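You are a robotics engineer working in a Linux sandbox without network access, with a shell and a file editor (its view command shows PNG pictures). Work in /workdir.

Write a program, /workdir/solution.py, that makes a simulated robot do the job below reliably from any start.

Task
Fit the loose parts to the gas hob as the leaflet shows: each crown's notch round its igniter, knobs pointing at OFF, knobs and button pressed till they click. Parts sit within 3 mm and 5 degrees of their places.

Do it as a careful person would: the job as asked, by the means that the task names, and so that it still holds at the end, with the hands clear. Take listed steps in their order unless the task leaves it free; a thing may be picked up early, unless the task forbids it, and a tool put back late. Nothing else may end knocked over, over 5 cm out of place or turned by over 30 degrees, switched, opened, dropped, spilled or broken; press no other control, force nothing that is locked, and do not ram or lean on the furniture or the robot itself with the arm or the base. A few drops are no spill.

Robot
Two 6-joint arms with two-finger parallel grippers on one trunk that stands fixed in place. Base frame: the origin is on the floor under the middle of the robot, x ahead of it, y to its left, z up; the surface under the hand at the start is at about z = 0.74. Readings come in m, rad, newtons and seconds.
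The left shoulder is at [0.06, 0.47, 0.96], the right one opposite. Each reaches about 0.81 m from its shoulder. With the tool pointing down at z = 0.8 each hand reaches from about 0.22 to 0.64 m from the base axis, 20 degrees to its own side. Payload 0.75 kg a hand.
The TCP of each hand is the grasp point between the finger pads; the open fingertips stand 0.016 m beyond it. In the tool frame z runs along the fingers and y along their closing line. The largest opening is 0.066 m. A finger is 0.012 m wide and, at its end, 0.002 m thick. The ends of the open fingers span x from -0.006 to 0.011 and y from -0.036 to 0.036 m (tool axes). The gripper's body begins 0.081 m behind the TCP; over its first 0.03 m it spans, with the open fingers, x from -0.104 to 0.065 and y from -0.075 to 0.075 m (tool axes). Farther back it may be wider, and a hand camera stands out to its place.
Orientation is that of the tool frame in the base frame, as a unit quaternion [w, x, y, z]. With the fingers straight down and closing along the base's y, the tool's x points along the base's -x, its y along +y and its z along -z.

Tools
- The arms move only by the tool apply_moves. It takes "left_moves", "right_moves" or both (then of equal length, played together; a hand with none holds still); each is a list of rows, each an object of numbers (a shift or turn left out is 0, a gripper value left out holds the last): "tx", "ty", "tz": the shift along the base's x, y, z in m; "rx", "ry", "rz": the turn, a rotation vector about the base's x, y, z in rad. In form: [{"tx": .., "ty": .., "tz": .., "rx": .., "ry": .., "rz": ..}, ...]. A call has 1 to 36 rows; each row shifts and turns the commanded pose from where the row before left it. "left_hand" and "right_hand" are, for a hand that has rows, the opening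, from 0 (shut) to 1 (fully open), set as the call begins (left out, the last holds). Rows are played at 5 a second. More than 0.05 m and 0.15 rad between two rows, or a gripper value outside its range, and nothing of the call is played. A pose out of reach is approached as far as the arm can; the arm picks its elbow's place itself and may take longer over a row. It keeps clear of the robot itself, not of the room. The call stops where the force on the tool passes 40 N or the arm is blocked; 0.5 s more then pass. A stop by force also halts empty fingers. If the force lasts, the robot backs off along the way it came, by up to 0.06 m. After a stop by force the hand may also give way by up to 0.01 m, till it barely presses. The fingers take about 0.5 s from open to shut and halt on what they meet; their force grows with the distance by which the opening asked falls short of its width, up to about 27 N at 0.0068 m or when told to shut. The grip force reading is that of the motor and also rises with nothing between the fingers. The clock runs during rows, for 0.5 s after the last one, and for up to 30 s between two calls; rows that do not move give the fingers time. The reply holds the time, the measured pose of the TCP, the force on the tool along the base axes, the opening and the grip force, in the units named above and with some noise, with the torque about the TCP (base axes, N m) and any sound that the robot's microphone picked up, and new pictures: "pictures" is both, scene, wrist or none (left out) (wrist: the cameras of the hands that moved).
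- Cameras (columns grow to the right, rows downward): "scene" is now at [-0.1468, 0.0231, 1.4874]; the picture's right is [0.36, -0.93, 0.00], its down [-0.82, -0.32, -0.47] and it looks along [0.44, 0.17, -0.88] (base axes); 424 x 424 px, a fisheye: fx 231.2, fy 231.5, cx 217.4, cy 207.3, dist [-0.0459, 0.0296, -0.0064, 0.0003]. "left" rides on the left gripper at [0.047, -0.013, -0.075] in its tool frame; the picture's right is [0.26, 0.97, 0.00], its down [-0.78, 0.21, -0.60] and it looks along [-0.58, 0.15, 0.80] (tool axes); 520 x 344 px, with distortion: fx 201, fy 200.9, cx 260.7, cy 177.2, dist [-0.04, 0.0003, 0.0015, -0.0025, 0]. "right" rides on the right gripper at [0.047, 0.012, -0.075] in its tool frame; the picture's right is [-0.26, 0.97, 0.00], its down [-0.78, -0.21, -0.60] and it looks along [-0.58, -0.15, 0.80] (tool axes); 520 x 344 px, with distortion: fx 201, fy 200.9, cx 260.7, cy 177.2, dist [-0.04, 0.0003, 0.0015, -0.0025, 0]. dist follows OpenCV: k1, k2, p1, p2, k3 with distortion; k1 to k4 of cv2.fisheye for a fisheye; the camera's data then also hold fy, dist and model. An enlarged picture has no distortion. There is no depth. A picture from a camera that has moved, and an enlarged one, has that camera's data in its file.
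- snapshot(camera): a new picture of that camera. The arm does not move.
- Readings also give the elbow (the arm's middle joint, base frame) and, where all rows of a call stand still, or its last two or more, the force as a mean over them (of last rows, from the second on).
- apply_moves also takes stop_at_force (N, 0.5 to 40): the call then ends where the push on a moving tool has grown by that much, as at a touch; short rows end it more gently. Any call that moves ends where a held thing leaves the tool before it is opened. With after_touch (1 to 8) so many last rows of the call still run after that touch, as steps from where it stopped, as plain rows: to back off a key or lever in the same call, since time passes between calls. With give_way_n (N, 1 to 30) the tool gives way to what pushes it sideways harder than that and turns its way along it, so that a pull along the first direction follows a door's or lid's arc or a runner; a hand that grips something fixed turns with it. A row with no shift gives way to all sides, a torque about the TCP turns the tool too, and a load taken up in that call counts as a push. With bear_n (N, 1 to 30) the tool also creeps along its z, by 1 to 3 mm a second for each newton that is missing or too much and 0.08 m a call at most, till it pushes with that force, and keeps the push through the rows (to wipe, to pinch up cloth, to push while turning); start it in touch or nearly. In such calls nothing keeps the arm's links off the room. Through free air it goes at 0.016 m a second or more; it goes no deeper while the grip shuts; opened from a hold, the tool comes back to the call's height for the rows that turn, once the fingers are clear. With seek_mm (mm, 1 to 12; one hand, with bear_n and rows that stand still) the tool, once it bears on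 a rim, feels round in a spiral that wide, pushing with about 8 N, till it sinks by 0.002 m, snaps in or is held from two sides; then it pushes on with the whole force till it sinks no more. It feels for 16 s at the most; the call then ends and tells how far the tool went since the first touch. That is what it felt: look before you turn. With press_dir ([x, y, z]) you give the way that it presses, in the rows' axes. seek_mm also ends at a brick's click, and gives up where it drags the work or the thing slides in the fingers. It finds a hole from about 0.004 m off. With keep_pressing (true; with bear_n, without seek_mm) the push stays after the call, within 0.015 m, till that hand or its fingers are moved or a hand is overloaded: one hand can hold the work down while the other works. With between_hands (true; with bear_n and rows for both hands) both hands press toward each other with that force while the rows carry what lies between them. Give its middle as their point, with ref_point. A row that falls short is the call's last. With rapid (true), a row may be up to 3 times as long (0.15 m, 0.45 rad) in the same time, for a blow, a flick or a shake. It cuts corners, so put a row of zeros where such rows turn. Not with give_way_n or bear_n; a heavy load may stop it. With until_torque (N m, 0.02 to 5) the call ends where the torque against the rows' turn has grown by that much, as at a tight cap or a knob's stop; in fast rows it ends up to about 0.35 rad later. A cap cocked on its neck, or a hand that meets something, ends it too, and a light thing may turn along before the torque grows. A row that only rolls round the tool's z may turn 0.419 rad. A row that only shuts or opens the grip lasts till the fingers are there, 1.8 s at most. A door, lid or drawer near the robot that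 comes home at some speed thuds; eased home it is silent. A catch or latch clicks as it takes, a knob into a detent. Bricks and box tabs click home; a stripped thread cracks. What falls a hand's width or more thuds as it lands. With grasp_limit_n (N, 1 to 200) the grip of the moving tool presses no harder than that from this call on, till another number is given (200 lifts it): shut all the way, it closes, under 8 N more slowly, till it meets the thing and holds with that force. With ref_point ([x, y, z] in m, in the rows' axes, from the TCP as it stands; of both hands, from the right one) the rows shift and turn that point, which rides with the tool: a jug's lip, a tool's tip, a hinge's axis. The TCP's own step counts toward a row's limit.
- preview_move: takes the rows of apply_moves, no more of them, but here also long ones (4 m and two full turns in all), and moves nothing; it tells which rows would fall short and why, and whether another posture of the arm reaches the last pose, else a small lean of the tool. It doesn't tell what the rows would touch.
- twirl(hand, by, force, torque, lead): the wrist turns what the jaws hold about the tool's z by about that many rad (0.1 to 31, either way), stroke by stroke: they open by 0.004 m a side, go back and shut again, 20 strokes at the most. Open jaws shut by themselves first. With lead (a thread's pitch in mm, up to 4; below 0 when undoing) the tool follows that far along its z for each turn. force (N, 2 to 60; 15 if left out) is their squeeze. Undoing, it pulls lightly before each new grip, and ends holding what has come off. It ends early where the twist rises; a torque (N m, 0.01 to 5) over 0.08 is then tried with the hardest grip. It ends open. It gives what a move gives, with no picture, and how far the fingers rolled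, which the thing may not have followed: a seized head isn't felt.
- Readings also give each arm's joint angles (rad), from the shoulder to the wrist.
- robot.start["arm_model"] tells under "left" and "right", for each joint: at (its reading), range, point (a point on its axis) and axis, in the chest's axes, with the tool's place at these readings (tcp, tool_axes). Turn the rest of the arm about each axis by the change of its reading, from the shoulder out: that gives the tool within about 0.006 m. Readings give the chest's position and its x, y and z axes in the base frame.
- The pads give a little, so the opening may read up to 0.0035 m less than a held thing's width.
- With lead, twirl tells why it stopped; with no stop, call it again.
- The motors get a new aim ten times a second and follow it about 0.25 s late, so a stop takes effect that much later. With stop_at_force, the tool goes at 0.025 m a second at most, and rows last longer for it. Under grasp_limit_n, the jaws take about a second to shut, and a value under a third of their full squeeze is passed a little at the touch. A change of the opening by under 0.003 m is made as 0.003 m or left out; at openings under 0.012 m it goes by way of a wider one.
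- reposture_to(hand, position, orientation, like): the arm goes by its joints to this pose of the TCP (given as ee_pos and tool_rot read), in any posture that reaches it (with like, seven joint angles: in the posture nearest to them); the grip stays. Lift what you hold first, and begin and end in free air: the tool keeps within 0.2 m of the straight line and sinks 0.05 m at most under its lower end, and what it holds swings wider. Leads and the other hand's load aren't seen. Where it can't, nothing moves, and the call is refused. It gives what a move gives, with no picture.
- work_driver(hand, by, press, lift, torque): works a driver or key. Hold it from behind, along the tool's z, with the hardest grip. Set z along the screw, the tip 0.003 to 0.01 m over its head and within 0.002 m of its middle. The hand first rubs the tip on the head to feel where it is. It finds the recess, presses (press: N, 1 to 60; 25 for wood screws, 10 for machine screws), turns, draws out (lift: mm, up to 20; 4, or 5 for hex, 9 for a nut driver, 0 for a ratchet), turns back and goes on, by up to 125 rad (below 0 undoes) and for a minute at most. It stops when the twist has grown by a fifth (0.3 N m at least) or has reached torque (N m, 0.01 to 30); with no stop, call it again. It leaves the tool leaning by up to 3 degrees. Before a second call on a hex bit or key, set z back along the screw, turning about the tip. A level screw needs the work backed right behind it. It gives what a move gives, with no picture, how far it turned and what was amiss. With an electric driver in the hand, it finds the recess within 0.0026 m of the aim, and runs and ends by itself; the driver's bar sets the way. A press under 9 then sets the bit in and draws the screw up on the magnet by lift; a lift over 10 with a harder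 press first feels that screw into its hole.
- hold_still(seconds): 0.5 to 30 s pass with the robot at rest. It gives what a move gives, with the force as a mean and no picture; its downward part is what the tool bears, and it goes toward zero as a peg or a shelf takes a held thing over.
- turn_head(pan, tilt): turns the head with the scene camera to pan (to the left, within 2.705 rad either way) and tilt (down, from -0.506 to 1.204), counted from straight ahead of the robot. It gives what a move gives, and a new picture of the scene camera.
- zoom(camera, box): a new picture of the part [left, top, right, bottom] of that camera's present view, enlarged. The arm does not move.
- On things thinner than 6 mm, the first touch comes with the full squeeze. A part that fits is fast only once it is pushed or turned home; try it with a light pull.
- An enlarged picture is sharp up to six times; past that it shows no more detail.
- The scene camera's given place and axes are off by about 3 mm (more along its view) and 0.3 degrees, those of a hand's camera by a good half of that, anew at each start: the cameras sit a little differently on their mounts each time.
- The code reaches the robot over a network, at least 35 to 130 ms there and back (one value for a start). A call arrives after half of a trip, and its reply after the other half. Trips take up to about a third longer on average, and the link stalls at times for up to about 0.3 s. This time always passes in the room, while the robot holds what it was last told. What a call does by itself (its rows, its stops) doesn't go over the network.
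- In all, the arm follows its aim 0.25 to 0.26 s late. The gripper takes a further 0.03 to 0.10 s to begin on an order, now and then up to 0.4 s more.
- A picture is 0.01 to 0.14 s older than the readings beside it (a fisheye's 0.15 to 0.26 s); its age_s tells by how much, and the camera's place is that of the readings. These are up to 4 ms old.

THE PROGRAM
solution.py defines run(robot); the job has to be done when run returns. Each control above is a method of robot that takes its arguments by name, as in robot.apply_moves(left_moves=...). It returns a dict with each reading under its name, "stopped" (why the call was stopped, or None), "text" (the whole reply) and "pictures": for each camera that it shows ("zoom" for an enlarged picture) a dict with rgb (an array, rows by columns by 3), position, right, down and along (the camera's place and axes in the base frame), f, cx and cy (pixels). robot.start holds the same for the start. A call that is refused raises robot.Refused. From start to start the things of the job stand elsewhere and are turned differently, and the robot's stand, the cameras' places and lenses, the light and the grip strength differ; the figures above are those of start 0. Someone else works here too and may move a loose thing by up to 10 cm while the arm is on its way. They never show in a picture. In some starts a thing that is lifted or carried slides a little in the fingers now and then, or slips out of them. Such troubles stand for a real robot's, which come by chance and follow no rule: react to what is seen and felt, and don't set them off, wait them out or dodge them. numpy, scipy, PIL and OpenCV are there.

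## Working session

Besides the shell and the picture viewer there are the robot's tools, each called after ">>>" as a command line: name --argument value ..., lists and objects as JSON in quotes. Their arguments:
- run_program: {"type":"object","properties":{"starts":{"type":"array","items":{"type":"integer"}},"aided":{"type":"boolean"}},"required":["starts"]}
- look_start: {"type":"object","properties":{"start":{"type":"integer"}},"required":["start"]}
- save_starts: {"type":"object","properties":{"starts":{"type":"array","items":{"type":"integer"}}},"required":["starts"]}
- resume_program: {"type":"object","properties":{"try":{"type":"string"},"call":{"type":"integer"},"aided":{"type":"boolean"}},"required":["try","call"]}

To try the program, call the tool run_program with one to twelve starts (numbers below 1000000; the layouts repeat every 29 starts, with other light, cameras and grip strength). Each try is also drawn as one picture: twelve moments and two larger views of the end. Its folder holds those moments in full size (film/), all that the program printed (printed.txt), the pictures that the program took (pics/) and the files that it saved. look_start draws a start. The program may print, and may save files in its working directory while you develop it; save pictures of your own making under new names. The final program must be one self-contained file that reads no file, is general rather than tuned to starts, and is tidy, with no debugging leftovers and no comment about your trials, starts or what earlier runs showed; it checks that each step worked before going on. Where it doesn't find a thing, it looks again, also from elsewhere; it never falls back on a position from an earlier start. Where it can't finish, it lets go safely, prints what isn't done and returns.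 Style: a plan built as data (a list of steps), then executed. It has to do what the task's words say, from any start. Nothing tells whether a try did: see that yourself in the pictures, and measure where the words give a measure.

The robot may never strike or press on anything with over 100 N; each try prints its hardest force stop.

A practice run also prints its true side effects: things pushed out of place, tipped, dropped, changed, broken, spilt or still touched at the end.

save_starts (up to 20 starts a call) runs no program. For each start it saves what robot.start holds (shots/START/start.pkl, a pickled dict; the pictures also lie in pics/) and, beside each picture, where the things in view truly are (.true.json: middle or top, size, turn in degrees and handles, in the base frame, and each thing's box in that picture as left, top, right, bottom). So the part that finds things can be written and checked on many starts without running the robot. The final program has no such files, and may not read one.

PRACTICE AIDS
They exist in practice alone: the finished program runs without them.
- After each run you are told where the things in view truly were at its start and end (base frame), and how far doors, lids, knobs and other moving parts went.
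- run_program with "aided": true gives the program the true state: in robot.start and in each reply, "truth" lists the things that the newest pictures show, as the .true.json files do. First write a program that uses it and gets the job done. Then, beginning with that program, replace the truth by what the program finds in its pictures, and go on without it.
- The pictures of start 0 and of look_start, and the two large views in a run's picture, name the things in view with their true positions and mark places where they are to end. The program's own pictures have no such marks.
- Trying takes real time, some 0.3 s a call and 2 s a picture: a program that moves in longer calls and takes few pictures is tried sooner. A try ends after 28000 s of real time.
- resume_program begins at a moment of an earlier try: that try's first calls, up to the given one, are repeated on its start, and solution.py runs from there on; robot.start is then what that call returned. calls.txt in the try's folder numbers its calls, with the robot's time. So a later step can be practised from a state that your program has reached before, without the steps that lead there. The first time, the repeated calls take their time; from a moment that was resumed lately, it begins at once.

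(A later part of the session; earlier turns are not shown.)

```bash
cd /workdir; cat src/i_room* src/j_plan*
```

```text
# --------------------------------------------------------------- the room

STAND_FRONT, STAND_TOP = 0.185, 0.83      # the plate that the arms stand on
TABLE_FRONT = 0.212
LEAFLET_HALF, LEAFLET_RUN, LEAFLET_HEIGHT = mm(210, 150, 265)
MAP_CORNER, MAP_CELLS, CELL = np.array([-0.1, -1.0]), (600, 1200), 2 * MM
# Grades of clearance: sideways and upward.
SIDE_ROOM, HEAD_ROOM = mm(2, 5, 10, 20), mm(1, 3, 7, 14)
STRAY_HEIGHT = 28 * MM                    # the widest clearance also passes over small parts that have been moved


def find_leaflet(picture, hob):
    """The middle of the foot of the card that leans behind the hob, and how well the picture matches it."""
    corners = np.array([[x, side * LEAFLET_HALF, z] for x, side, z in
                        [(0, 1, 0), (LEAFLET_RUN, 1, LEAFLET_HEIGHT), (LEAFLET_RUN, -1, LEAFLET_HEIGHT), (0, -1, 0)]])
    shape = Shape()
    for start, end in zip(corners, np.roll(corners, -1, axis=0)):
        shape.line(start, end, unit((start + end) / 2 - corners.mean(axis=0)), step=8 * MM)
    behind = hob @ pose([HOB_HALF[0] + 0.07, 0, -HOB_HEIGHT])
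    doubt = np.diag(np.square(np.r_[mm(30, 80, 1), 0.2 * DEG, 0.2 * DEG, 5 * DEG]))
    fit = fit_shape([picture], shape, *picture.expect(behind, doubt), keep=16)
    return upright(picture.camera @ fit.place, TABLE), fit.matched


@dataclass
class Room:
    hob: np.ndarray
    leaflet: np.ndarray
    parts: list = field(default_factory=list)

    def floor(self, point):
        """The height of the table or of the hob's plate under a point."""
        inside = np.all(np.abs(carry(inverse(self.hob), point)[..., :2]) < HOB_HALF, axis=-1)
        return TABLE + HOB_HEIGHT * inside

    def ramps(self, point, reach):
        """The planes in which a part within reach of a point may lean against the plate's edges."""
        near = carry(inverse(self.hob), point)[:2]
        for axis, side, slope in itertools.product((0, 1), (1, -1), np.array([20, 35, 50, 65]) * DEG):
            edge = np.clip(near, -HOB_HALF, HOB_HALF)
            edge[axis] = side * HOB_HALF[axis]
            if norm(edge - near) < reach:
                yield self.hob @ pose([*edge, 0], turn(side * slope * np.cross(UP, np.eye(3)[axis])))

    def is_off_seats(self, place):
        return norm(carry(inverse(self.hob), place[:3, 3])[:2] - np.array(hob_posts())[:, :2]).min() > 12 * MM

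    def stands(self, place):
        """Whether a part at this place stands flat on the table or on the bare plate."""
        level = lean(place) < 4 * DEG and abs(place[2, 3] - self.floor(place[:3, 3])) < 4.5 * MM
        return level and self.is_off_seats(place)

    def way_out(self, part):
        """The shift that takes a part on the table out from under the plate's rim."""
        local = carry(inverse(self.hob), part.top)
        depths = HOB_HALF + part.kind.radius + 2 * MM - np.abs(local[:2])
        axis, under = np.argmin(depths), local[2] < -3 * MM and lean(part.place) < 15 * DEG
        return self.hob[:3, axis] * np.sign(local[axis]) * max(depths[axis], 0) * under

    def admits(self, part):
        """Whether a part can lie where it seems to: on the table or the hob, and not where something else is."""
        def doubles(other):
            apart = norm(part.place[:2, 3] - other.place[:2, 3]) / (part.kind.radius + other.kind.radius)
            if self.stands(part.place) and self.stands(other.place):
                return apart < 0.7
            return type(other.kind.proper) is type(part.kind.proper) and apart < 0.3

        lowest = carry(part.place, np.vstack(part.kind.blocks))[:, 2].min()
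        borne = -8 * MM < lowest - TABLE and (lowest - TABLE < 8 * MM or lean(part.place) < 30 * DEG)
        bare_burner = part.kind is not part.kind.proper and not self.is_off_seats(part.place)
        return part.place[0, 3] > TABLE_FRONT and borne and not bare_burner and not any(map(doubles, self.parts))


class Terrain:
    """The heights of everything that a hand has to keep clear of."""

    def __init__(self, room, without=None):
        heights = np.full(MAP_CELLS, TABLE, np.float32)
        corners = np.c_[HOB_HALF * [[1, 1], [-1, 1], [-1, -1], [1, -1]], np.zeros(4)]
        cv2.fillConvexPoly(heights, np.int32(self.cells(carry(room.hob, corners))[:, ::-1]), room.hob[2, 3])
        posts = [(room.hob, post) for post in hob_posts()]
        posts += [(p.place, post) for p in room.parts if p is not without for post in p.kind.posts]
        tops = [(carry(place, [x, y, height]) + radius * np.sin(lean(place)) * UP, radius)
                for place, (x, y, radius, height) in posts]
        for top, radius in sorted(tops, key=lambda item: item[0][2]):
            cv2.circle(heights, tuple(int(c) for c in self.cells(top)[::-1]), round(radius / CELL), top[2], -1)
        x, y = (MAP_CORNER[k] + CELL * np.arange(MAP_CELLS[k]) for k in (0, 1))
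        plane = carry(inverse(room.leaflet), np.stack(np.broadcast_arrays(x[:, None], y, TABLE), axis=-1))
        ramp = np.clip((plane[..., 0] + 6 * MM) / LEAFLET_RUN, 0, 1.05) * LEAFLET_HEIGHT
        heights = np.maximum(heights, np.float32(TABLE + ramp * (np.abs(plane[..., 1]) < LEAFLET_HALF + 6 * MM)))
        heights[x < STAND_FRONT] = STAND_TOP
        sizes = 2 * np.rint(SIDE_ROOM / CELL).astype(int) + 1
        self.heights = np.array([cv2.dilate(heights, cv2.getStructuringElement(cv2.MORPH_ELLIPSE, (n, n))) + up
                                 for n, up in zip(sizes, HEAD_ROOM)])
        self.heights[-1] = np.maximum(self.heights[-1], TABLE + STRAY_HEIGHT)

    @staticmethod
    def cells(points):
        return np.clip(np.rint((points[..., :2] - MAP_CORNER) / CELL).astype(int), 0, np.array(MAP_CELLS) - 1)

    def depths(self, places, points, grades):
        """How deep points, carried by each of the places, lie in the clearance of these grades."""
        points = points @ np.swapaxes(places[..., :3, :3], -1, -2) + places[..., None, :3, 3]
        cells = self.cells(points)
        return self.heights[grades, cells[..., 0], cells[..., 1]] - points[..., 2]


# --------------------------------------------------------- choosing grasps

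RELAY_COST, HIGHEST_COST = 1.5, 30
SAG_MARGIN = np.array([0, 0.1, 0, 0, 0, 0])   # the arm's weight takes the shoulder right up to its limit
SIGHT = unit(np.array([-0.3, 0.0, 1.0]))      # a line of sight past the fingers, in the tool's axes


@dataclass
class Leg:
    """One pick and place: the arm, its grasp in the part's frame, and where the part goes."""
    arm: Arm
    part: Part
    grasp: np.ndarray
    goal: np.ndarray
    final: bool
    cost: float
    result: Part = None       # of a toppled part: how it comes to rest


def posture_costs(arm, tools):
    """How awkward these tool poses are for an arm; infinite where it can't take them."""
    joints, reach = arm.joints_for(tools.reshape(-1, 4, 4))
    limits = arm.kinematics.limits
    spare = (np.minimum(joints - limits[:, 0], limits[:, 1] - joints) + SAG_MARGIN).min(axis=1)
    spare = np.minimum(spare, np.minimum(joints[:, 4] - 0.15, 2.4 - np.abs(joints[:, 3])))
    cost = 4 * np.exp(-np.maximum(reach, 0) / 0.02) + np.exp(-np.maximum(spare, 0) / 0.2)
    cost += 0.1 * joints[:, 3] ** 2 + 0.02 * joints[:, 5] ** 2
    return np.where((reach > 0.004) & (spare > 0.12), cost, np.inf).reshape(tools.shape[:-2])


def hand_costs(arm, tools, terrain, opening):
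    """The cost of working at these tool poses: the posture, the slant and the want of room."""
    raised = tools.copy()
    raised[..., 2, 3] += 0.035
    cost = np.maximum(posture_costs(arm, tools), posture_costs(arm, raised) - 0.5) + 2 * (1 - tools[..., 2, 2] ** 2)
    within = np.isfinite(cost)
    points, grades = hand_points(opening)
    tight = terrain.depths(tools[within], points, grades).max(axis=-1)
    crowded = np.clip(terrain.depths(tools[within], points, grades + 1) / 0.01, 0, 1).sum(axis=-1)
    cost[within] += np.where(tight > 0, 6 + tight / MM, 0) + 0.06 * crowded
    return cost


def grasp_costs(arm, kind, place, terrain, opening):
    """The cost of each of a kind's grasps on a part at this place."""
    off_centre = norm((kind.grasps @ np.r_[PAD, 1])[..., :2])
    return hand_costs(arm, place @ kind.grasps, terrain, opening) + (off_centre / 0.05) ** 6


def free_spots(room, kind, terrain, near):
    """Free places on the table or on the plate, those first that lie nearest to all of the points."""
    x, y = np.meshgrid(np.arange(kind.radius - 0.2, 0.14, 0.02), np.arange(-0.58, 0.59, 0.02))
    spots = carry(room.hob, np.c_[x.ravel(), y.ravel(), np.zeros(x.size)])
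    spots[:, 2] = room.floor(spots)
    footprint = np.vstack([drum(radius, 0, 0) for radius in np.linspace(0, kind.radius / MM + 4, 5)])
    places = np.array([pose(spot) for spot in spots])
    free = terrain.depths(places, footprint, 2).max(axis=-1) < HEAD_ROOM[2] + 2 * MM
    free &= np.all(room.floor(spots[:, None] + 1.3 * footprint) == spots[:, 2:], axis=1)
    return places[free][np.argsort(norm(spots[free][:, None] - near).max(axis=1))]


def choose_leg(arms, room, part, seat, misses=(), direct=True):
    """The first leg of the cheapest way to the seat, straight there or by way of a free spot.

    Misses are the arms and tool poses with which the part wasn't got.
    """
    kind, terrain = part.kind, Terrain(room, without=part)
    turns, any_turn = kind.turns(), kind.period < 2 * np.pi
    picks, seats, legs = {}, {}, []
    for arm in arms:
        picks[arm] = grasp_costs(arm, kind, part.place, terrain, kind.approach)
        for tool in [tool for other, tool in misses if other is arm and norm(gap(tool, part.place)[:3]) < 0.08]:
            picks[arm] += np.exp(2 * (np.sum((part.place @ kind.grasps * tool)[..., :3, :3], axis=(2, 3)) - 3))
        cost = 2 * grasp_costs(arm, kind, seat, terrain, kind.release)
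        seats[arm] = np.broadcast_to(cost.min(axis=0), cost.shape) if any_turn else cost
        total = picks[arm] + seats[arm] + (0 if direct else np.inf)
        k, tilt = np.unravel_index(np.argmin(total), total.shape)
        goal = turned(seat, turns[np.argmin(cost[:, tilt])] - turns[k] if any_turn else 0.0)
        legs.append(Leg(arm, part, kind.grasps[k, tilt], goal, True, total[k, tilt]))
    if min(leg.cost for leg in legs) > RELAY_COST + 0.5:
        sums = (np.arange(len(turns))[:, None] + np.arange(len(turns))) % len(turns)
        shared = free_spots(room, kind, terrain, [arm.kinematics.shoulder for arm in arms])[:40]
        for place in [*shared, *free_spots(room, kind, terrain, [part.place[:3, 3], seat[:3, 3]])[:40:4]]:
            there = {arm: grasp_costs(arm, kind, place, terrain, kind.approach)[sums] for arm in arms}
            onward = np.min([(there[arm] + seats[arm]).min(axis=(1, 2)) for arm in arms], axis=0)
            for arm in arms:
                total = there[arm] + picks[arm] + onward[:, None, None] + RELAY_COST
                i, k, tilt = np.unravel_index(np.argmin(total), total.shape)
                legs.append(Leg(arm, part, kind.grasps[k, tilt], turned(place, turns[i]), False, total[i, k, tilt]))
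    return min(legs, key=lambda leg: leg.cost)


def choose_tipping(arms, room, part):
    """The leg that tips a toppled part into its next stance or, failing that, lays it where this can be done."""
    kind, terrain, legs = part.kind, Terrain(room, without=part), []
    for arm in arms:
        picks = grasp_costs(arm, kind, part.place, terrain, kind.approach)
        handy = arm.kinematics.shoulder + 0.4 * unit(part.place[:3, 3] - arm.kinematics.shoulder)
        spots = free_spots(room, kind, terrain, [handy])[:90:3]
        places = np.array([turned(place, yaw) for place in spots for yaw in np.arange(12) * 30 * DEG])
        for stance, goals, extra in ((kind.next_stance, places @ kind.tipped, 0), (kind, places, 2 * RELAY_COST)):
            total = hand_costs(arm, goals[:, None] @ kind.grasps[0], terrain, kind.release) + picks.min(axis=0) + extra
            if stance is not kind.proper:
                total += hand_costs(arm, places[:, None] @ stance.grasps[0, 0], terrain, kind.approach)
            i, tilt = np.unravel_index(np.argmin(total), total.shape)
            k = np.argmin(picks[:, tilt])
            result = Part(stance, places[i], turn_known=not stance.period)
            goal = turned(goals[i], -kind.turns()[k])
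            legs.append(Leg(arm, part, kind.grasps[k, tilt], goal, False, total[i, tilt], result))
    return min(legs, key=lambda leg: leg.cost)


def choose_grasp(arms, room, part, places, opening):
    """The arm and the grasp that do best at all of these places of a part."""
    terrain = Terrain(room, without=part)
    costs = np.array([sum(grasp_costs(arm, part.kind, place, terrain, opening) for place in places) for arm in arms])
    which, k, tilt = np.unravel_index(np.argmin(costs), costs.shape)
    return Leg(arms[which], part, part.kind.grasps[k, tilt], places[-1], True, costs.min())


def viewpoints(arm, terrain, point, distance, facing):
    """Costs and tool poses from which the camera sees a point from this far, each from a new side.

    The best one lies in the direction facing from it.
    """
    rotations = np.array([tool_rotation(yaw, tilt) for yaw in np.arange(24) * 15 * DEG for tilt in TILTS])
    sights = rotations @ SIGHT
    eyes = point - distance * sights
    tools = np.array([pose(eye - rotation @ arm.mount[:3, 3], rotation) for eye, rotation in zip(eyes, rotations)])
    cost = posture_costs(arm, tools) + 0.1 * np.abs(arm.joints_for(tools)[0][:, 5])
    cost += 1.5 * np.arccos(np.clip(-sights @ facing, -1, 1))
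    cost[terrain.depths(tools, hand_points(WIDEST)[0], 3).max(axis=-1) > -0.01] = np.inf
    views = []
    while len(views) < 3 and np.isfinite(cost.min()):
        best = np.argmin(cost)
        views.append((cost[best], tools[best]))
        cost[norm(rotations[:, :, 0] - rotations[best, :, 0]) < 0.9] = np.inf
    return views


# --------------------------------------------------------------- the plan

@dataclass(frozen=True, eq=False)
class Step:
    name: str
    kind: Kind
    seat: np.ndarray          # in the hob's frame
    depth: float              # how far above its seat the part begins to go in
    entry: float              # from how far above it the part goes straight down
    play: float               # how far aside it may seem to lie
    after: str = None         # the step whose part this one covers

    def offset(self, room, part):
        """A part's shift from the seat, its tilt and its turn."""
        place = inverse(room.hob @ self.seat) @ part.place
        return place[:3, 3], lean(place), wrap(heading(place), self.kind.period) if self.kind.period else 0.0

    def is_near(self, room, part):
        return part.kind is self.kind and norm(self.offset(room, part)[0]) < 15 * MM

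    def covers(self, room):
        """The parts that have been put over this step's own."""
        return [part for part in room.parts
                if part.step and part.step.after == self.name and part.step.is_near(room, part)]


# Of each sort, the seat farthest from the loose parts comes first, so that nothing is carried over a fitted part.
# The igniters stand toward the front of their burners; the OFF marks lie behind the spindles.
CROWN_STEPS = [Step(f"{b.name} crown", CROWNS[b.size], pose(b.centre + mm(0, 0, 2.6), about_z(np.pi)), *mm(5, 21, 2.6))
               for b in BURNERS]
CAP_STEPS = [Step(f"{b.name} cap", CAPS[b.size], pose(b.centre + mm(0, 0, 18)), *mm(6, 15, 2.6), f"{b.name} crown")
             for b in BURNERS]
LATER_STEPS = [
    *(Step(f"{b.name} pan support", SUPPORT, pose(b.centre + mm(0, 0, 2.5), about_z(np.pi / 4)), *mm(3.3, 25, 3.5),
           f"{b.name} cap") for b in reversed(BURNERS)),
    *(Step(f"{name} knob", KNOB, pose(centre + mm(0, 0, 3.3)), *mm(10.5, 20, 3.5)) for name, centre in SPINDLES.items()),
    Step("spark button", BUTTON, pose(SPARK_STEM + mm(0, 0, 3.7)), *mm(7.5, 17, 3.5)),
]
STEPS = CROWN_STEPS + CAP_STEPS + LATER_STEPS
KINDS = list(dict.fromkeys(step.kind for step in STEPS))

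# A step that comes again is checked, and put right if need be. A jolt may turn a bare
# crown, so each is checked before and after its cap goes on; in the end all steps are.
PLAN = [
    *CROWN_STEPS,
    *(step for crown, cap in zip(CROWN_STEPS, CAP_STEPS) for step in (crown, cap, crown)),
    *LATER_STEPS,
    *STEPS,
]
```

```bash
cd /workdir; cat src/k_move* src/m_job*
```

```text
# ---------------------------------------------------------- getting about

LEAST_REACH = 15 * MM     # an arm that is stretched farther on its way reads forces that aren't there


@dataclass
class Hold:
    arm: Arm
    part: Part
    grip: np.ndarray          # the part's place in the tool's frame


class Mover:
    """Moves one arm at a time over the table, while the other one waits high up."""

    def __init__(self, robot):
        self.link = Link(robot)
        self.arms = [Arm(self.link, name) for name in ("left", "right")]
        self.out = list(self.arms)
        self.room = None
        self.held = None

    def route(self, arm, goal, opening, margin):
        """A short way to a pose that spares the arm's reach, as low over everything as is safe."""
        points, part = hand_points(opening)[0], None
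        if self.held:
            part = self.held.part
            points = np.vstack([points, carry(self.held.grip, np.vstack(part.kind.blocks))])
        terrain, routes = self.room and Terrain(self.room, without=part), []
        for bow in mm(0, 40, 100):
            tools = arm.arc(goal, bow)
            if terrain:
                lift = terrain.depths(tools, points, 3).max(axis=-1)
                needed = ndimage.maximum_filter1d(tools[:, 2, 3] + np.minimum(lift + margin, 0.1), 3)
                ridge = np.minimum(np.maximum.accumulate(needed), np.maximum.accumulate(needed[::-1])[::-1])
                tools[:, 2, 3] = np.maximum(tools[:, 2, 3], ridge)
            reach = arm.joints_for(tools)[1]
            tools[:, :3, 3] += arm.inward(tools) * np.maximum(LEAST_REACH - reach, 0)[:, None]
            cost = norm(np.diff(tools[:, :3, 3], axis=0)).sum() + 0.04 * np.exp(-reach / LEAST_REACH).sum()
            routes.append((cost, [*tools, goal]))
        return min(routes, key=lambda route: route[0])[1]

    def cross(self, arm, goal, opening=None):
        """Moves to a pose; after a stop, by a higher way."""
        for margin in mm(6, 25, 45):
            route = self.route(arm, goal, max(arm.opening, opening or 0), margin)
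            stopped = arm.follow(route, opening=opening)["stopped"]
            arm.untangle()
            miss = gap(arm.tool, goal)
            if not stopped and norm(miss[:3]) < 40 * MM and norm(miss[3:]) < 20 * DEG:
                return
        raise Trouble(f"the {arm.name} arm didn't get through")

    def park(self, but=None):
        for arm in [arm for arm in self.out if arm is not but]:
            self.cross(arm, arm.home)
            self.out.remove(arm)

    def travel(self, arm, goal, opening=None):
        self.park(but=arm)
        self.out = [arm]
        self.cross(arm, goal, opening)

    def views(self, point, distance, count, slant=0.0, normal=UP):
        """Brings a hand's camera to one good place after another for seeing a point, and yields its arm."""
        terrain, facing = Terrain(self.room), about_y(-slant) @ normal
        views = [(cost + 0.3 * (arm not in self.out), arm, tool)
                 for arm in self.arms for cost, tool in viewpoints(arm, terrain, point, distance, facing)]
        for _, arm, tool in sorted(views, key=lambda view: view[0])[:count]:
            self.travel(arm, tool, WIDEST)
            yield arm


# ---------------------------------------------------------------- the job

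# How a part may have slid and swivelled in the fingers, in the tool's axes.
IN_HAND = np.diag(np.square(np.r_[mm(3, 1, 3), np.array([2, 15, 3]) * DEG]))
# What passes as seated, within the 3 mm and 5 degrees that are allowed; a part that turns freely is set closer.
ABOVE, ASKEW, ASKEW_IF_FREE = 2.3 * MM, 4 * DEG, 2 * DEG
TRIES = 16                # the most actions for one step


class Job(Finder):
    """Handles the parts."""

    def __init__(self, robot):
        super().__init__(robot)
        self.done = set()
        self.undone = set()       # steps whose parts have just been taken off again
        self.tries = dict.fromkeys(STEPS, 0)
        self.troubles = dict.fromkeys(STEPS, "not seen to be right")
        self.heard = {step: [] for step in STEPS}
        self.misses = []          # arms and tool poses with which a part wasn't got

    @property
    def clicked(self):
        return self.link.sounds[-1:] == ["snap"]

    # Taking and leaving

    def approach(self, leg):
        """Brings the open fingers right above a part, measuring it on the way; gives the height left to its hold."""
        arm, part, planned = leg.arm, leg.part, leg.part.place
        clear = (part.kind.height - part.kind.hold + 16 * MM) * UP
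        self.travel(arm, shifted(planned @ leg.grasp @ pose([0, 0, -0.05]), mm(0, 0, 15)), part.kind.approach)
        for keep, above in ((3, 6 * MM), (1, 0)):
            if not self.measure(arm, part, keep):
                self.lose(part)
            change = gap(planned, part.place)
            if norm(change[:3]) > 15 * MM or norm(change[3:]) > 12 * DEG:
                raise Trouble(f"the {part.kind.name} lies otherwise than planned for")
            arm.settle(shifted(part.place @ leg.grasp, clear + above * UP), 2 * MM, 3.5 * MM)
        return clear

    def take(self, leg):
        arm, part, kind = leg.arm, leg.part, leg.part.kind
        clear = self.approach(leg)
        tool = part.place @ leg.grasp
        hold = carry(tool, PAD)
        arm.steer(PAD, hold + clear - mm(0, 0, 5))
        arm.trim(PAD, hold, 0.6 * MM)
        for _ in range(3):
            arm.steer(PAD, hold)
            miss = hold - carry(arm.tool, PAD)
            if norm(miss[:2]) < 1.2 * MM and abs(miss[2]) < 1.3 * MM:
                break
        arm.grip(0)
        if abs(arm.opening + 1.8 * MM - kind.span(leg.grasp)) > 2.5 * MM:
            self.misses.append((arm, tool))
            self.let_go(arm, kind.approach)
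            raise Trouble(f"the fingers missed the {kind.name}")
        grip = inverse(arm.tool) @ part.place
        grip[1, 3] -= carry(grip @ leg.grasp, PAD)[1]       # the fingers have centred it
        self.held = Hold(arm, part, grip)

    def lift(self):
        """Raises the part in hand. One that lies too far out for that is drawn nearer; one that is stuck is let go."""
        arm, part, before = self.held.arm, self.held.part, self.held.arm.tool
        for nearer in mm(0, 15, 30) if self.room.stands(part.place) else [0]:
            arm.line(shifted(before, 30 * MM * UP + nearer * arm.inward(before)))
            if arm.tool[2, 3] - before[2, 3] > 10 * MM:
                return
        self.let_go(arm, part.kind.release)
        raise Trouble(f"the {part.kind.name} is stuck")

    def let_go(self, arm, opening):
        arm.line(arm.tool)
        arm.grip(opening)
        self.held = None
        arm.line(shifted(arm.tool, mm(0, 0, 30)))

    def measure_held(self):
        """Finds how the part lies in the fingers, and where they are over the hob."""
        arm, part, grip = self.held.arm, self.held.part, self.held.grip
        part.place = arm.tool @ grip
        close = arm.look(part.surroundings)
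        axes = both_axes(arm.mount[:3, :3].T) @ lever(grip[:3, 3] - PAD)
        fit, _ = part.kind.fit(close, inverse(arm.mount) @ grip, axes @ IN_HAND @ axes.T, 8, part.turn_known)
        if fit.matched < TRACKED:
            raise Trouble(f"the {part.kind.name} doesn't lie in the fingers as it should")
        self.held.grip = arm.mount @ fit.place
        self.place_by_hob(arm, part, close, fit)

    def over(self, goal, height):
        """The tool's pose that holds the part this high over a place."""
        return shifted(goal @ inverse(self.held.grip), height * UP)

    def line_up(self, leg, height):
        """Brings the part in hand right over its goal, making up for how it lies in the fingers."""
        arm, terrain = leg.arm, Terrain(self.room, without=leg.part)
        for _ in range(4):
            self.measure_held()
            if hand_costs(arm, self.over(leg.goal, 0)[None], terrain, leg.part.kind.release) > max(7, leg.cost + 2):
                raise Trouble(f"the {leg.part.kind.name} has slid too far in the fingers")
            miss = gap(arm.tool, self.over(leg.goal, height))
            arm.settle(self.over(leg.goal, height), 1.5 * MM, 2.5 * MM)
            if not leg.final or (norm(miss[:3]) < 5 * MM and norm(miss[3:]) < 2 * DEG):
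                return

    def set_down(self, goal, result=None):
        """Lowers the part in hand on a free spot that it hangs over."""
        arm, part = self.held.arm, self.held.part
        arm.lower(self.held.grip[:3, 3], goal[:3, 3])
        part.place = upright(goal, self.room.floor(goal[:3, 3]))
        if result:
            part.kind, part.place, part.turn_known = result.kind, result.place, result.turn_known
        self.let_go(arm, part.kind.release)

    def put_aside(self):
        """Leaves the part in hand on a free spot nearby, with the hand turned as it is."""
        self.lift()
        arm, part = self.held.arm, self.held.part
        place, terrain = arm.tool @ self.held.grip, Terrain(self.room, without=part)
        goals = free_spots(self.room, part.kind, terrain, [place[:3, 3]])[:150]
        goals[:, :3, :3] = place[:3, :3]
        goals[:, 2, 3] += part.kind.radius * np.sin(lean(place))
        costs = hand_costs(arm, goals @ inverse(self.held.grip), terrain, part.kind.release)
        goal = goals[np.argmin(costs + 5 * norm(goals[:, :3, 3] - place[:3, 3]))]
        self.travel(arm, self.over(goal, 35 * MM))
        arm.settle(self.over(goal, 12 * MM), 2 * MM, 3 * MM)
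        part.turn_known = not part.kind.period
        self.set_down(goal)

    # Fitting

    def insert(self, step, goal):
        """Lowers the part in hand into its seat; tells whether a picture shows that it has gone in."""
        arm, foot, seat = self.held.arm, self.held.grip[:3, 3], goal[:3, 3]
        inside = min(step.depth - 1.2 * MM, 3.5 * MM)
        arm.steer(foot, seat + (step.depth + 3 * MM) * UP)
        arm.trim(foot, seat, 0.4 * MM)
        if arm.lower(foot, seat) > inside:
            arm.feel_for_hole(foot)
        self.measure_held()
        miss = self.held.part.place[:3, 3] - seat
        return miss[2] < inside and norm(miss[:2]) < 3.5 * MM

    def bring(self, step, part, direct=True):
        """Takes a part to its seat, or a leg nearer to it."""
        if not part.turn_known and not self.examine(part):
            self.lose(part)
        if part.kind is step.kind:
            seat = self.room.hob @ step.seat
            leg = choose_leg(self.arms, self.room, part, seat, self.misses, direct and part.turn_known)
        else:
            leg = choose_tipping(self.arms, self.room, part)
        if leg.cost > HIGHEST_COST:
            raise Trouble(f"no hand can get at the {part.kind.name}")
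        arm, entry = leg.arm, step.entry if leg.final else 12 * MM
        self.take(leg)
        self.lift()
        self.travel(arm, self.over(leg.goal, entry + 25 * MM))
        for _ in range(3):
            self.line_up(leg, entry)
            if not leg.final:
                return self.set_down(leg.goal, leg.result)
            if self.insert(step, leg.goal):
                return self.let_go(arm, part.kind.release)
            self.lift()
        raise Trouble(f"the {part.kind.name} doesn't go into its seat")

    def uncover(self, step, part):
        """Takes off the uppermost of the parts that lie over a step's own."""
        while step.covers(self.room):
            part = step.covers(self.room)[0]
            step = part.step
        self.done.discard(step)
        self.undone.add(step)
        self.bring(step, part, direct=False)

    def twist(self, step, part):
        """Turns a seated part toward its right heading."""
        def goal():
            return turned(part.place, -np.clip(step.offset(self.room, part)[2], -45 * DEG, 45 * DEG))

        leg = choose_grasp(self.arms, self.room, part, [part.place, goal()], part.kind.approach)
        if leg.cost > HIGHEST_COST:
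            return self.bring(step, part)
        self.take(leg)
        self.measure_held()
        leg.arm.settle(self.over(goal(), 0), MM, 2 * MM, tries=3)
        part.place = leg.arm.tool @ self.held.grip
        self.let_go(leg.arm, part.kind.release)

    def press_home(self, step, part):
        """Presses on the top of a seated part with the shut fingers, harder and harder till it clicks."""
        leg = choose_grasp(self.arms, self.room, part, [part.place], part.kind.approach)
        if leg.cost > HIGHEST_COST:
            raise Trouble(f"no hand can get at the {step.name}")
        arm = leg.arm
        self.approach(leg)
        arm.grip(0)
        arm.trim(TIP, part.top, MM)
        arm.lower(TIP, part.top)
        for force in range(10, 40, 5):
            if self.clicked or norm(carry(arm.tool, TIP) - part.top) > 7 * MM or arm.push(TIP, force)["stopped"]:
                break
        arm.line(shifted(arm.tool, mm(0, 0, 35)))

    # Steps

    def remedy(self, step, part):
        """What has to be done about a part that has been measured at its seat; None if it is right."""
        shift, tilt, yaw = step.offset(self.room, part)
        covered = step.covers(self.room)
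        free = not covered and not self.clicked and part.kind is not SUPPORT
        ease = 1.5 if covered or part.kind.clicks else 1
        if norm(shift[:2]) > ease * step.play or abs(shift[2]) > ease * ABOVE or tilt > ease * 3 * DEG:
            return self.uncover if covered else self.bring
        if abs(yaw) > (ASKEW_IF_FREE if free else ASKEW):
            return self.twist if free else self.uncover if covered else self.bring
        return self.press_home if part.kind.clicks and not self.clicked else None

    def inspect(self, step, part):
        """The remedy for a part at its seat; what looks amiss is looked at from a second side.

        A covered part has passed before and shows little, so it takes both views to reject it.
        """
        remedies = []
        for _ in self.sights(part, slant=0.35):
            remedies.append(self.remedy(step, part))
            if remedies[-1] in (None, self.press_home) or len(remedies) == 2:
                return remedies[-1]
        if step.covers(self.room):
            return None
        return remedies[-1] if remedies else self.lose(part)

    def part_for(self, step):
        """The step's own part, else the free one that is easiest to fit; None if there is none."""
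        def effort(part):
            if part.step or step.is_near(self.room, part):
                return 0
            return 1 + choose_leg(self.arms, self.room, part, self.room.hob @ step.seat).cost

        own = [part for part in self.room.parts if part.step is step]
        free = [part for part in self.room.parts if part.kind.proper is step.kind and not part.step]
        part = min(own or free, key=effort, default=None)
        if part:
            part.step = step
        return part

    def recover(self):
        """Frees the hand after a trouble, and looks for a part that has been lost."""
        if self.held:
            arm, part = self.held.arm, self.held.part
            arm.grip(0)
            part.place = arm.tool @ self.held.grip
            if arm.opening < 0.5 * part.kind.width:
                self.held = None
                self.lose(part)
            self.put_aside()
        if self.lost_at is not None:
            self.find(len(self.room.parts) + 1)

    def do(self, step):
        """Works at a step till a picture shows that it is done, or it has been tried often enough."""
        self.link.sounds = self.heard[step]
        self.done.discard(step)
        while self.tries[step] < TRIES:
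            try:
                self.recover()
                part = self.part_for(step)
                if not part:
                    self.troubles[step] = f"no {step.kind.name} was found"
                    return
                action = self.inspect(step, part) if step.is_near(self.room, part) else self.bring
                if not action:
                    self.done.add(step)
                    return
                action(step, part)
            except Trouble as trouble:
                self.troubles[step] = str(trouble)
            self.tries[step] += 1

    def work(self, plan):
        """Goes through the plan, and back in it to any part that had to be taken off again."""
        position = 0
        while position < len(plan):
            step = plan[position]
            if step.after in (None, *(done.name for done in self.done)):
                self.do(step)
            position = min([position + 1, *map(plan.index, self.undone)])
            self.undone.clear()

    def withdraw(self):
        """Puts down what is still in hand and takes both hands out of the way."""
        for _ in range(3):
            try:
                if self.held:
                    self.recover()
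                return self.park()
            except Trouble as trouble:
                print(f"While withdrawing: {trouble}")


def run(robot):
    job = Job(robot)
    try:
        job.survey()
        job.work(PLAN)
    except Trouble as trouble:
        print(f"Stopped: {trouble}")
    job.withdraw()
    for step in STEPS:
        if step not in job.done:
            print(f"Not done: {step.name} ({job.troubles[step]})")
```

```bash
cd /workdir; cat src/h_arm*
```

```text
# ------------------------------------------------------------------- arms

ROW_KEYS = ("tx", "ty", "tz", "rx", "ry", "rz")
# What the readings may miss: each joint's zero, the arm's place, and a rest that changes with posture.
LASTING_ERRORS = np.r_[np.array([1.2, 0.5, 0.7, 3.5, 3.0, 3.5]) * DEG, mm(10, 10, 10)]
PASSING_ERRORS = np.r_[mm(0.7, 0.7, 0.7), np.full(3, 0.3 * DEG)]
READING_GRAIN = 0.4 * MM
STIFFNESS = np.array([43.0, 265.0, 227.0, 10.0, 37.0, 10.0])      # of the joints, in N m per rad


class Link:
    """The robot, with its newest readings and the sounds that have not been attended to."""

    def __init__(self, robot):
        self.robot = robot
        self.readings = robot.start
        self.sounds = []

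    def call(self, name, **arguments):
        try:
            reply = getattr(self.robot, name)(**arguments)
        except self.robot.Refused as refusal:
            raise Trouble(f"{name} was refused: {refusal}") from refusal
        if "left_ee_pos" in reply:
            self.readings = reply
        self.sounds += re.findall("snap|pop", str(reply.get("heard")))
        return reply

    def picture(self, camera, box=None):
        if box is None:
            return Picture(self.call("snapshot", camera=camera)["pictures"][camera])
        return Picture(self.call("zoom", camera=camera, box=box)["pictures"]["zoom"])


class Arm:
    """An arm that is moved by true poses; its camera teaches it the errors of its readings."""

    def __init__(self, link, name):
        self.link, self.name = link, name
        start = link.robot.start
        self.kinematics = Kinematics(start["arm_model"][name], np.array(start["chest position"]))
        self.home = pose([0.27, self.kinematics.shoulder[1], 1.08], DOWN)
        self.errors = np.zeros(15)
        self.covariance = np.diag(np.square(np.r_[LASTING_ERRORS, PASSING_ERRORS]))
        self.slack = np.zeros(6)
        self.seen_from = self.reading
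        self.lens = Picture(start["pictures"][name])
        self.told_mount = inverse(self.reading) @ self.lens.camera
        self.mount, self.mount_matched = self.told_mount, 0.5
        self.fit_mount(self.lens)

    @property
    def reading(self):
        w, x, y, z = self.link.readings[f"{self.name}_tool_rot"]
        return pose(self.link.readings[f"{self.name}_ee_pos"], Rotation.from_quat([x, y, z, w]).as_matrix())

    @property
    def joints(self):
        return self.kinematics.solve(self.reading)[0]

    @property
    def opening(self):
        return self.link.readings[f"{self.name}_grip_width"]

    @property
    def wrench(self):
        return np.r_[self.link.readings[f"{self.name}_ft_force"], self.link.readings[f"{self.name}_ft_torque"]]

    @property
    def tool(self):
        return self._true(self.reading, self.errors)[0]

    def _true(self, reading, errors):
        """The true pose that goes with a reading, and how it depends on the errors."""
        tool, jacobian = self.kinematics.forward(self.kinematics.solve(reading)[0] + errors[:6])
        return nudged(shifted(tool, errors[6:9]), errors[9:]), np.c_[jacobian, np.eye(6)[:, :3], np.eye(6)]

    def joints_for(self, tools):
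        """The joint readings at these true poses, and the reach that is left there."""
        tools = np.array(tools)
        tools[..., :3, 3] -= self.errors[6:9] + self.errors[9:12]
        tools[..., :3, :3] = turn(-self.errors[12:]) @ tools[..., :3, :3]
        joints, reach = self.kinematics.solve(tools)
        return joints - self.errors[:6], reach

    def inward(self, tools):
        """The level direction from these poses toward the shoulder."""
        return unit((self.kinematics.shoulder - tools[..., :3, 3]) * [1, 1, 0])

    # Seeing

    def fit_mount(self, picture):
        """Finds where the camera sits on the hand by how the fingers show in its picture."""
        fit = fit_shape([picture], finger_shape(self.opening), inverse(self.told_mount),
                        spread(2.5 * MM, 0.25 * DEG), keep=12)
        if fit.matched > self.mount_matched:
            self.mount, self.mount_matched = inverse(fit.place), fit.matched

    def look(self, points=None):
        """A picture, enlarged on the points if there are any, whose camera stands where it is believed to be."""
        self.lens.camera = self.tool @ self.mount
        picture = self.link.picture(self.name, None if points is None else self.lens.frame(points, 6))
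        picture.reading = picture.camera @ inverse(self.told_mount)
        moved = gap(self.seen_from, picture.reading)
        kept = np.r_[np.ones(9), np.full(6, np.exp(-0.02 - norm(moved[:3]) / 0.2 - norm(moved[3:])))]
        self.errors *= kept
        self.covariance *= np.outer(kept, kept)
        self.covariance[9:, 9:] += np.diag((1 - kept[9:] ** 2) * PASSING_ERRORS ** 2)
        self.covariance[9:12, 9:12] += np.eye(3) * READING_GRAIN ** 2 * (norm(moved[:3]) > 0.2 * MM)
        self.seen_from = picture.reading
        picture.camera = self._true(picture.reading, self.errors)[0] @ self.mount
        picture.cover(finger_blocks(self.opening), inverse(self.mount))
        return picture

    def _view(self, reading, errors, place):
        """A place of the room in the camera's frame, and how that depends on the errors."""
        tool, jacobian = self._true(reading, errors)
        camera = tool @ self.mount
        axes = both_axes(camera[:3, :3].T)
        return inverse(camera) @ place, -axes @ lever(place[:3, 3] - tool[:3, 3]) @ jacobian, axes

    def expect(self, picture, place, doubt):
        """Where a thing should stand in the camera's frame, and the covariance of that."""
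        expected, jacobian, axes = self._view(picture.reading, self.errors, place)
        return expected, jacobian @ self.covariance @ jacobian.T + axes @ doubt @ axes.T

    def learn(self, pictures, place, doubt, fit):
        """Corrects the errors by a fit that began from expect(); gives the thing's place in the room."""
        reading, errors = pictures[0].reading, self.errors
        for _ in range(3):
            expected, jacobian, axes = self._view(reading, errors, place)
            total = jacobian @ self.covariance @ jacobian.T + axes @ doubt @ axes.T
            gain = self.covariance @ jacobian.T @ np.linalg.inv(total)
            errors = self.errors + gain @ (gap(expected, fit.place) + jacobian @ (errors - self.errors))
        self.errors = errors
        self.covariance = self.covariance - gain @ (total - fit.covariance) @ gain.T
        camera = self._true(reading, errors)[0] @ self.mount
        for picture in pictures:
            picture.camera = camera
        return camera @ fit.place

    # Moving

    def _play(self, path, rest=0, opening=None, **options):
        """Plays a path of poses as read, which begins at the present one."""
        rows = []
        for start, end in zip(path, path[1:]):
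            twist = gap(start, end)
            count = int(max(norm(twist[:3]) / 0.04, norm(twist[3:]) / 0.14)) + 1
            rows += [dict(zip(ROW_KEYS, map(float, twist / count)))] * count
        rows += [{"tx": 0.0}] * rest
        if opening is not None:
            options[f"{self.name}_hand"] = float(np.clip(opening / WIDEST, 0, 1))
        for first in range(0, len(rows), 36):
            reply = self.link.call("apply_moves", **{f"{self.name}_moves": rows[first:first + 36]}, **options)
            if reply["stopped"]:
                self.slack = np.zeros(6)
                if "left the tool" in reply["stopped"]:
                    raise Trouble("the part slipped out of the fingers")
                break
        return reply

    def _band(self):
        """How far each joint's command can change before friction lets the joint follow."""
        wrist = carry(self.reading, [0, 0, -self.kinematics.hand]) - self.kinematics.shoulder
        return np.array([0.003, 0.026 * norm(wrist[:2]), 0.004, 0.001, 0.001, 0.001])

    def follow(self, tools, pressing=False, **options):
        """Moves through these true poses, taking up the slack of the joints' friction.

        A pressing move adds to the push that the last one has left; any other begins by easing it.
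        """
        before, band = self.joints, self._band()
        goals = self.joints_for(tools)[0]
        slack, last, aims = self.slack if pressing else np.clip(self.slack, -band, band), before, [before + self.slack]
        for k, goal in enumerate(goals):
            way = np.sign(goal - last)
            slack = np.where(np.abs(goal - last) > 0.0015, way * np.maximum(way * slack, band), slack)
            aims += [last + slack] * (k == 0) + [goal + slack]
            last = goal
        reply = self._play([self.kinematics.forward(aim)[0] for aim in aims], **options)
        moved = self.joints - before
        self.slack = slack + last - self.joints
        if not pressing:
            self.slack = np.where((np.abs(moved) > 0.0025) & (len(goals) == 1),
                                  np.sign(moved) * band, np.clip(self.slack, -band, band))
        if reply["stopped"]:
            self.slack = np.zeros(6)
        return reply

    def line(self, tool, step=0.03, **options):
        """Moves straight to a true pose."""
        start = self.tool
        twist = gap(start, tool)
        count = int(max(norm(twist[:3]) / step, norm(twist[3:]) / 0.12)) + 1
        return self.follow([nudged(start, twist * (k + 1) / count) for k in range(count)], **options)

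    def settle(self, tool, aside=0.7 * MM, upright=1.5 * MM, tries=6):
        """Repeats a move till the hand is there; tells whether it is."""
        for attempt in range(tries + 1):
            miss = gap(self.tool, tool)
            if norm(miss[:2]) < aside and abs(miss[2]) < upright and norm(miss[3:]) < 10 * aside:
                return True
            if attempt < tries:
                self.line(tool)
        return False

    def steer(self, point, target, **options):
        """Brings a point of the tool to a near target: up or down by the arm, aside by the wrist, which sticks less."""
        tool = self.tool
        wrist = carry(tool, [0, 0, -self.kinematics.hand])
        swing = turn(np.cross(UP, target - carry(tool, point)) / (carry(tool, point) - wrist)[2])
        tool = pose(wrist - swing @ wrist, swing) @ tool
        return self.line(shifted(tool, target - carry(tool, point)), step=6 * MM, **options)

    def trim(self, point, target, aside, tries=4):
        """Steers a point of the tool till it is right above or below the target."""
        for _ in range(tries):
            present = carry(self.tool, point)
            if norm((target - present)[:2]) < aside:
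                return
            self.steer(point, np.r_[target[:2], present[2]])

    def lower(self, point, target):
        """Takes a point of the tool down to a target by short steps, till it sticks; gives the height that is left."""
        left, stalls = carry(self.tool, point)[2] - target[2], 0
        for _ in range(12):
            before = left
            self.steer(point, target + max(before - 3.5 * MM, -1.5 * MM) * UP, pressing=True)
            left = carry(self.tool, point)[2] - target[2]
            stalls = stalls + 1 + (self.wrench[2] > 7) if before - left < 0.8 * MM else 0
            if left < 1.2 * MM or stalls >= 2:
                break
        return left

    def _lead(self, point, force):
        """How far the joints' commands lie beyond them while a point of the tool presses down with this force."""
        tool, jacobian = self.kinematics.forward(self.joints + self.errors[:6])
        wound = -force * (lever(tool[:3, :3] @ point) @ jacobian)[2] / STIFFNESS
        return wound + np.sign(wound) * np.minimum(self._band(), 3 * np.abs(wound))

    def feel_for_hole(self, point):
        self._play([self.reading], rest=3, bear_n=3, seek_mm=3, press_dir=[0, 0, -1])
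        self.slack = self._lead(point, 3)

    def push(self, point, force):
        """Presses a point of the tool straight down with about this force; the next move eases it again."""
        before, wound = self.joints, self._lead(point, force)
        felt = -self.wrench @ self.kinematics.forward(before)[1] / STIFFNESS
        aims = before + self.slack + np.linspace(0, wound - felt, 5)
        reply = self._play([self.kinematics.forward(aim)[0] for aim in aims], rest=3)
        self.slack = np.zeros(6) if reply["stopped"] else aims[-1] - self.joints
        return reply

    def arc(self, goal, bow):
        """True poses from here to the goal, with the wrist swinging round the shoulder, drawn in on the way by bow."""
        ends = []
        for tool in (self.tool, goal):
            wrist = carry(tool, [0, 0, -self.kinematics.hand]) - self.kinematics.shoulder
            waist, yaw = np.arctan2(wrist[1], wrist[0]), heading(tool[:3, :3] @ DOWN)
            swing = turn_of(about_z(-yaw) @ tool[:3, :3] @ DOWN)
            ends.append(np.r_[norm(wrist[:2]), waist, tool[2, 3], wrap(yaw - waist), swing])
        change = ends[1] - ends[0]
        travel = norm(change[:3] * [1, max(ends[0][0], ends[1][0]), 1]) + 0.2 * norm(change[4:])
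        count = int(max(travel / 0.032, (abs(change[1] + change[3]) + norm(change[4:])) / 0.12)) + 1
        tools = []
        for share in np.linspace(0, 1, count + 1):
            radius, waist, height, yaw, *swing = ends[0] + share * change
            rotation = about_z(waist + yaw) @ turn(swing) @ DOWN
            position = (self.kinematics.shoulder + about_z(waist)[:, 0] * (radius - bow * np.sin(np.pi * share))
                        + rotation[:, 2] * self.kinematics.hand)
            tools.append(pose([*position[:2], height], rotation))
        return np.array(tools)

    def untangle(self):
        """Takes a wrist that has turned over on the way back to its usual posture, high over the table."""
        if np.abs(np.array(self.link.readings[f"{self.name}_joint angles"])[TURNING] - self.joints).max() > 1:
            self._play([self.reading, shifted(self.reading, mm(0, 0, 100))])
            self.link.call("reposture_to", hand=self.name, position=self.home[:3, 3].tolist(),
                           orientation=[0, 0, 1, 0], like=[0, -0.5, 0, 2, 0, 1.65, 0])
            self.slack = np.zeros(6)

    def grip(self, opening):
        return self._play([self.reading], rest=3, opening=opening)
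```

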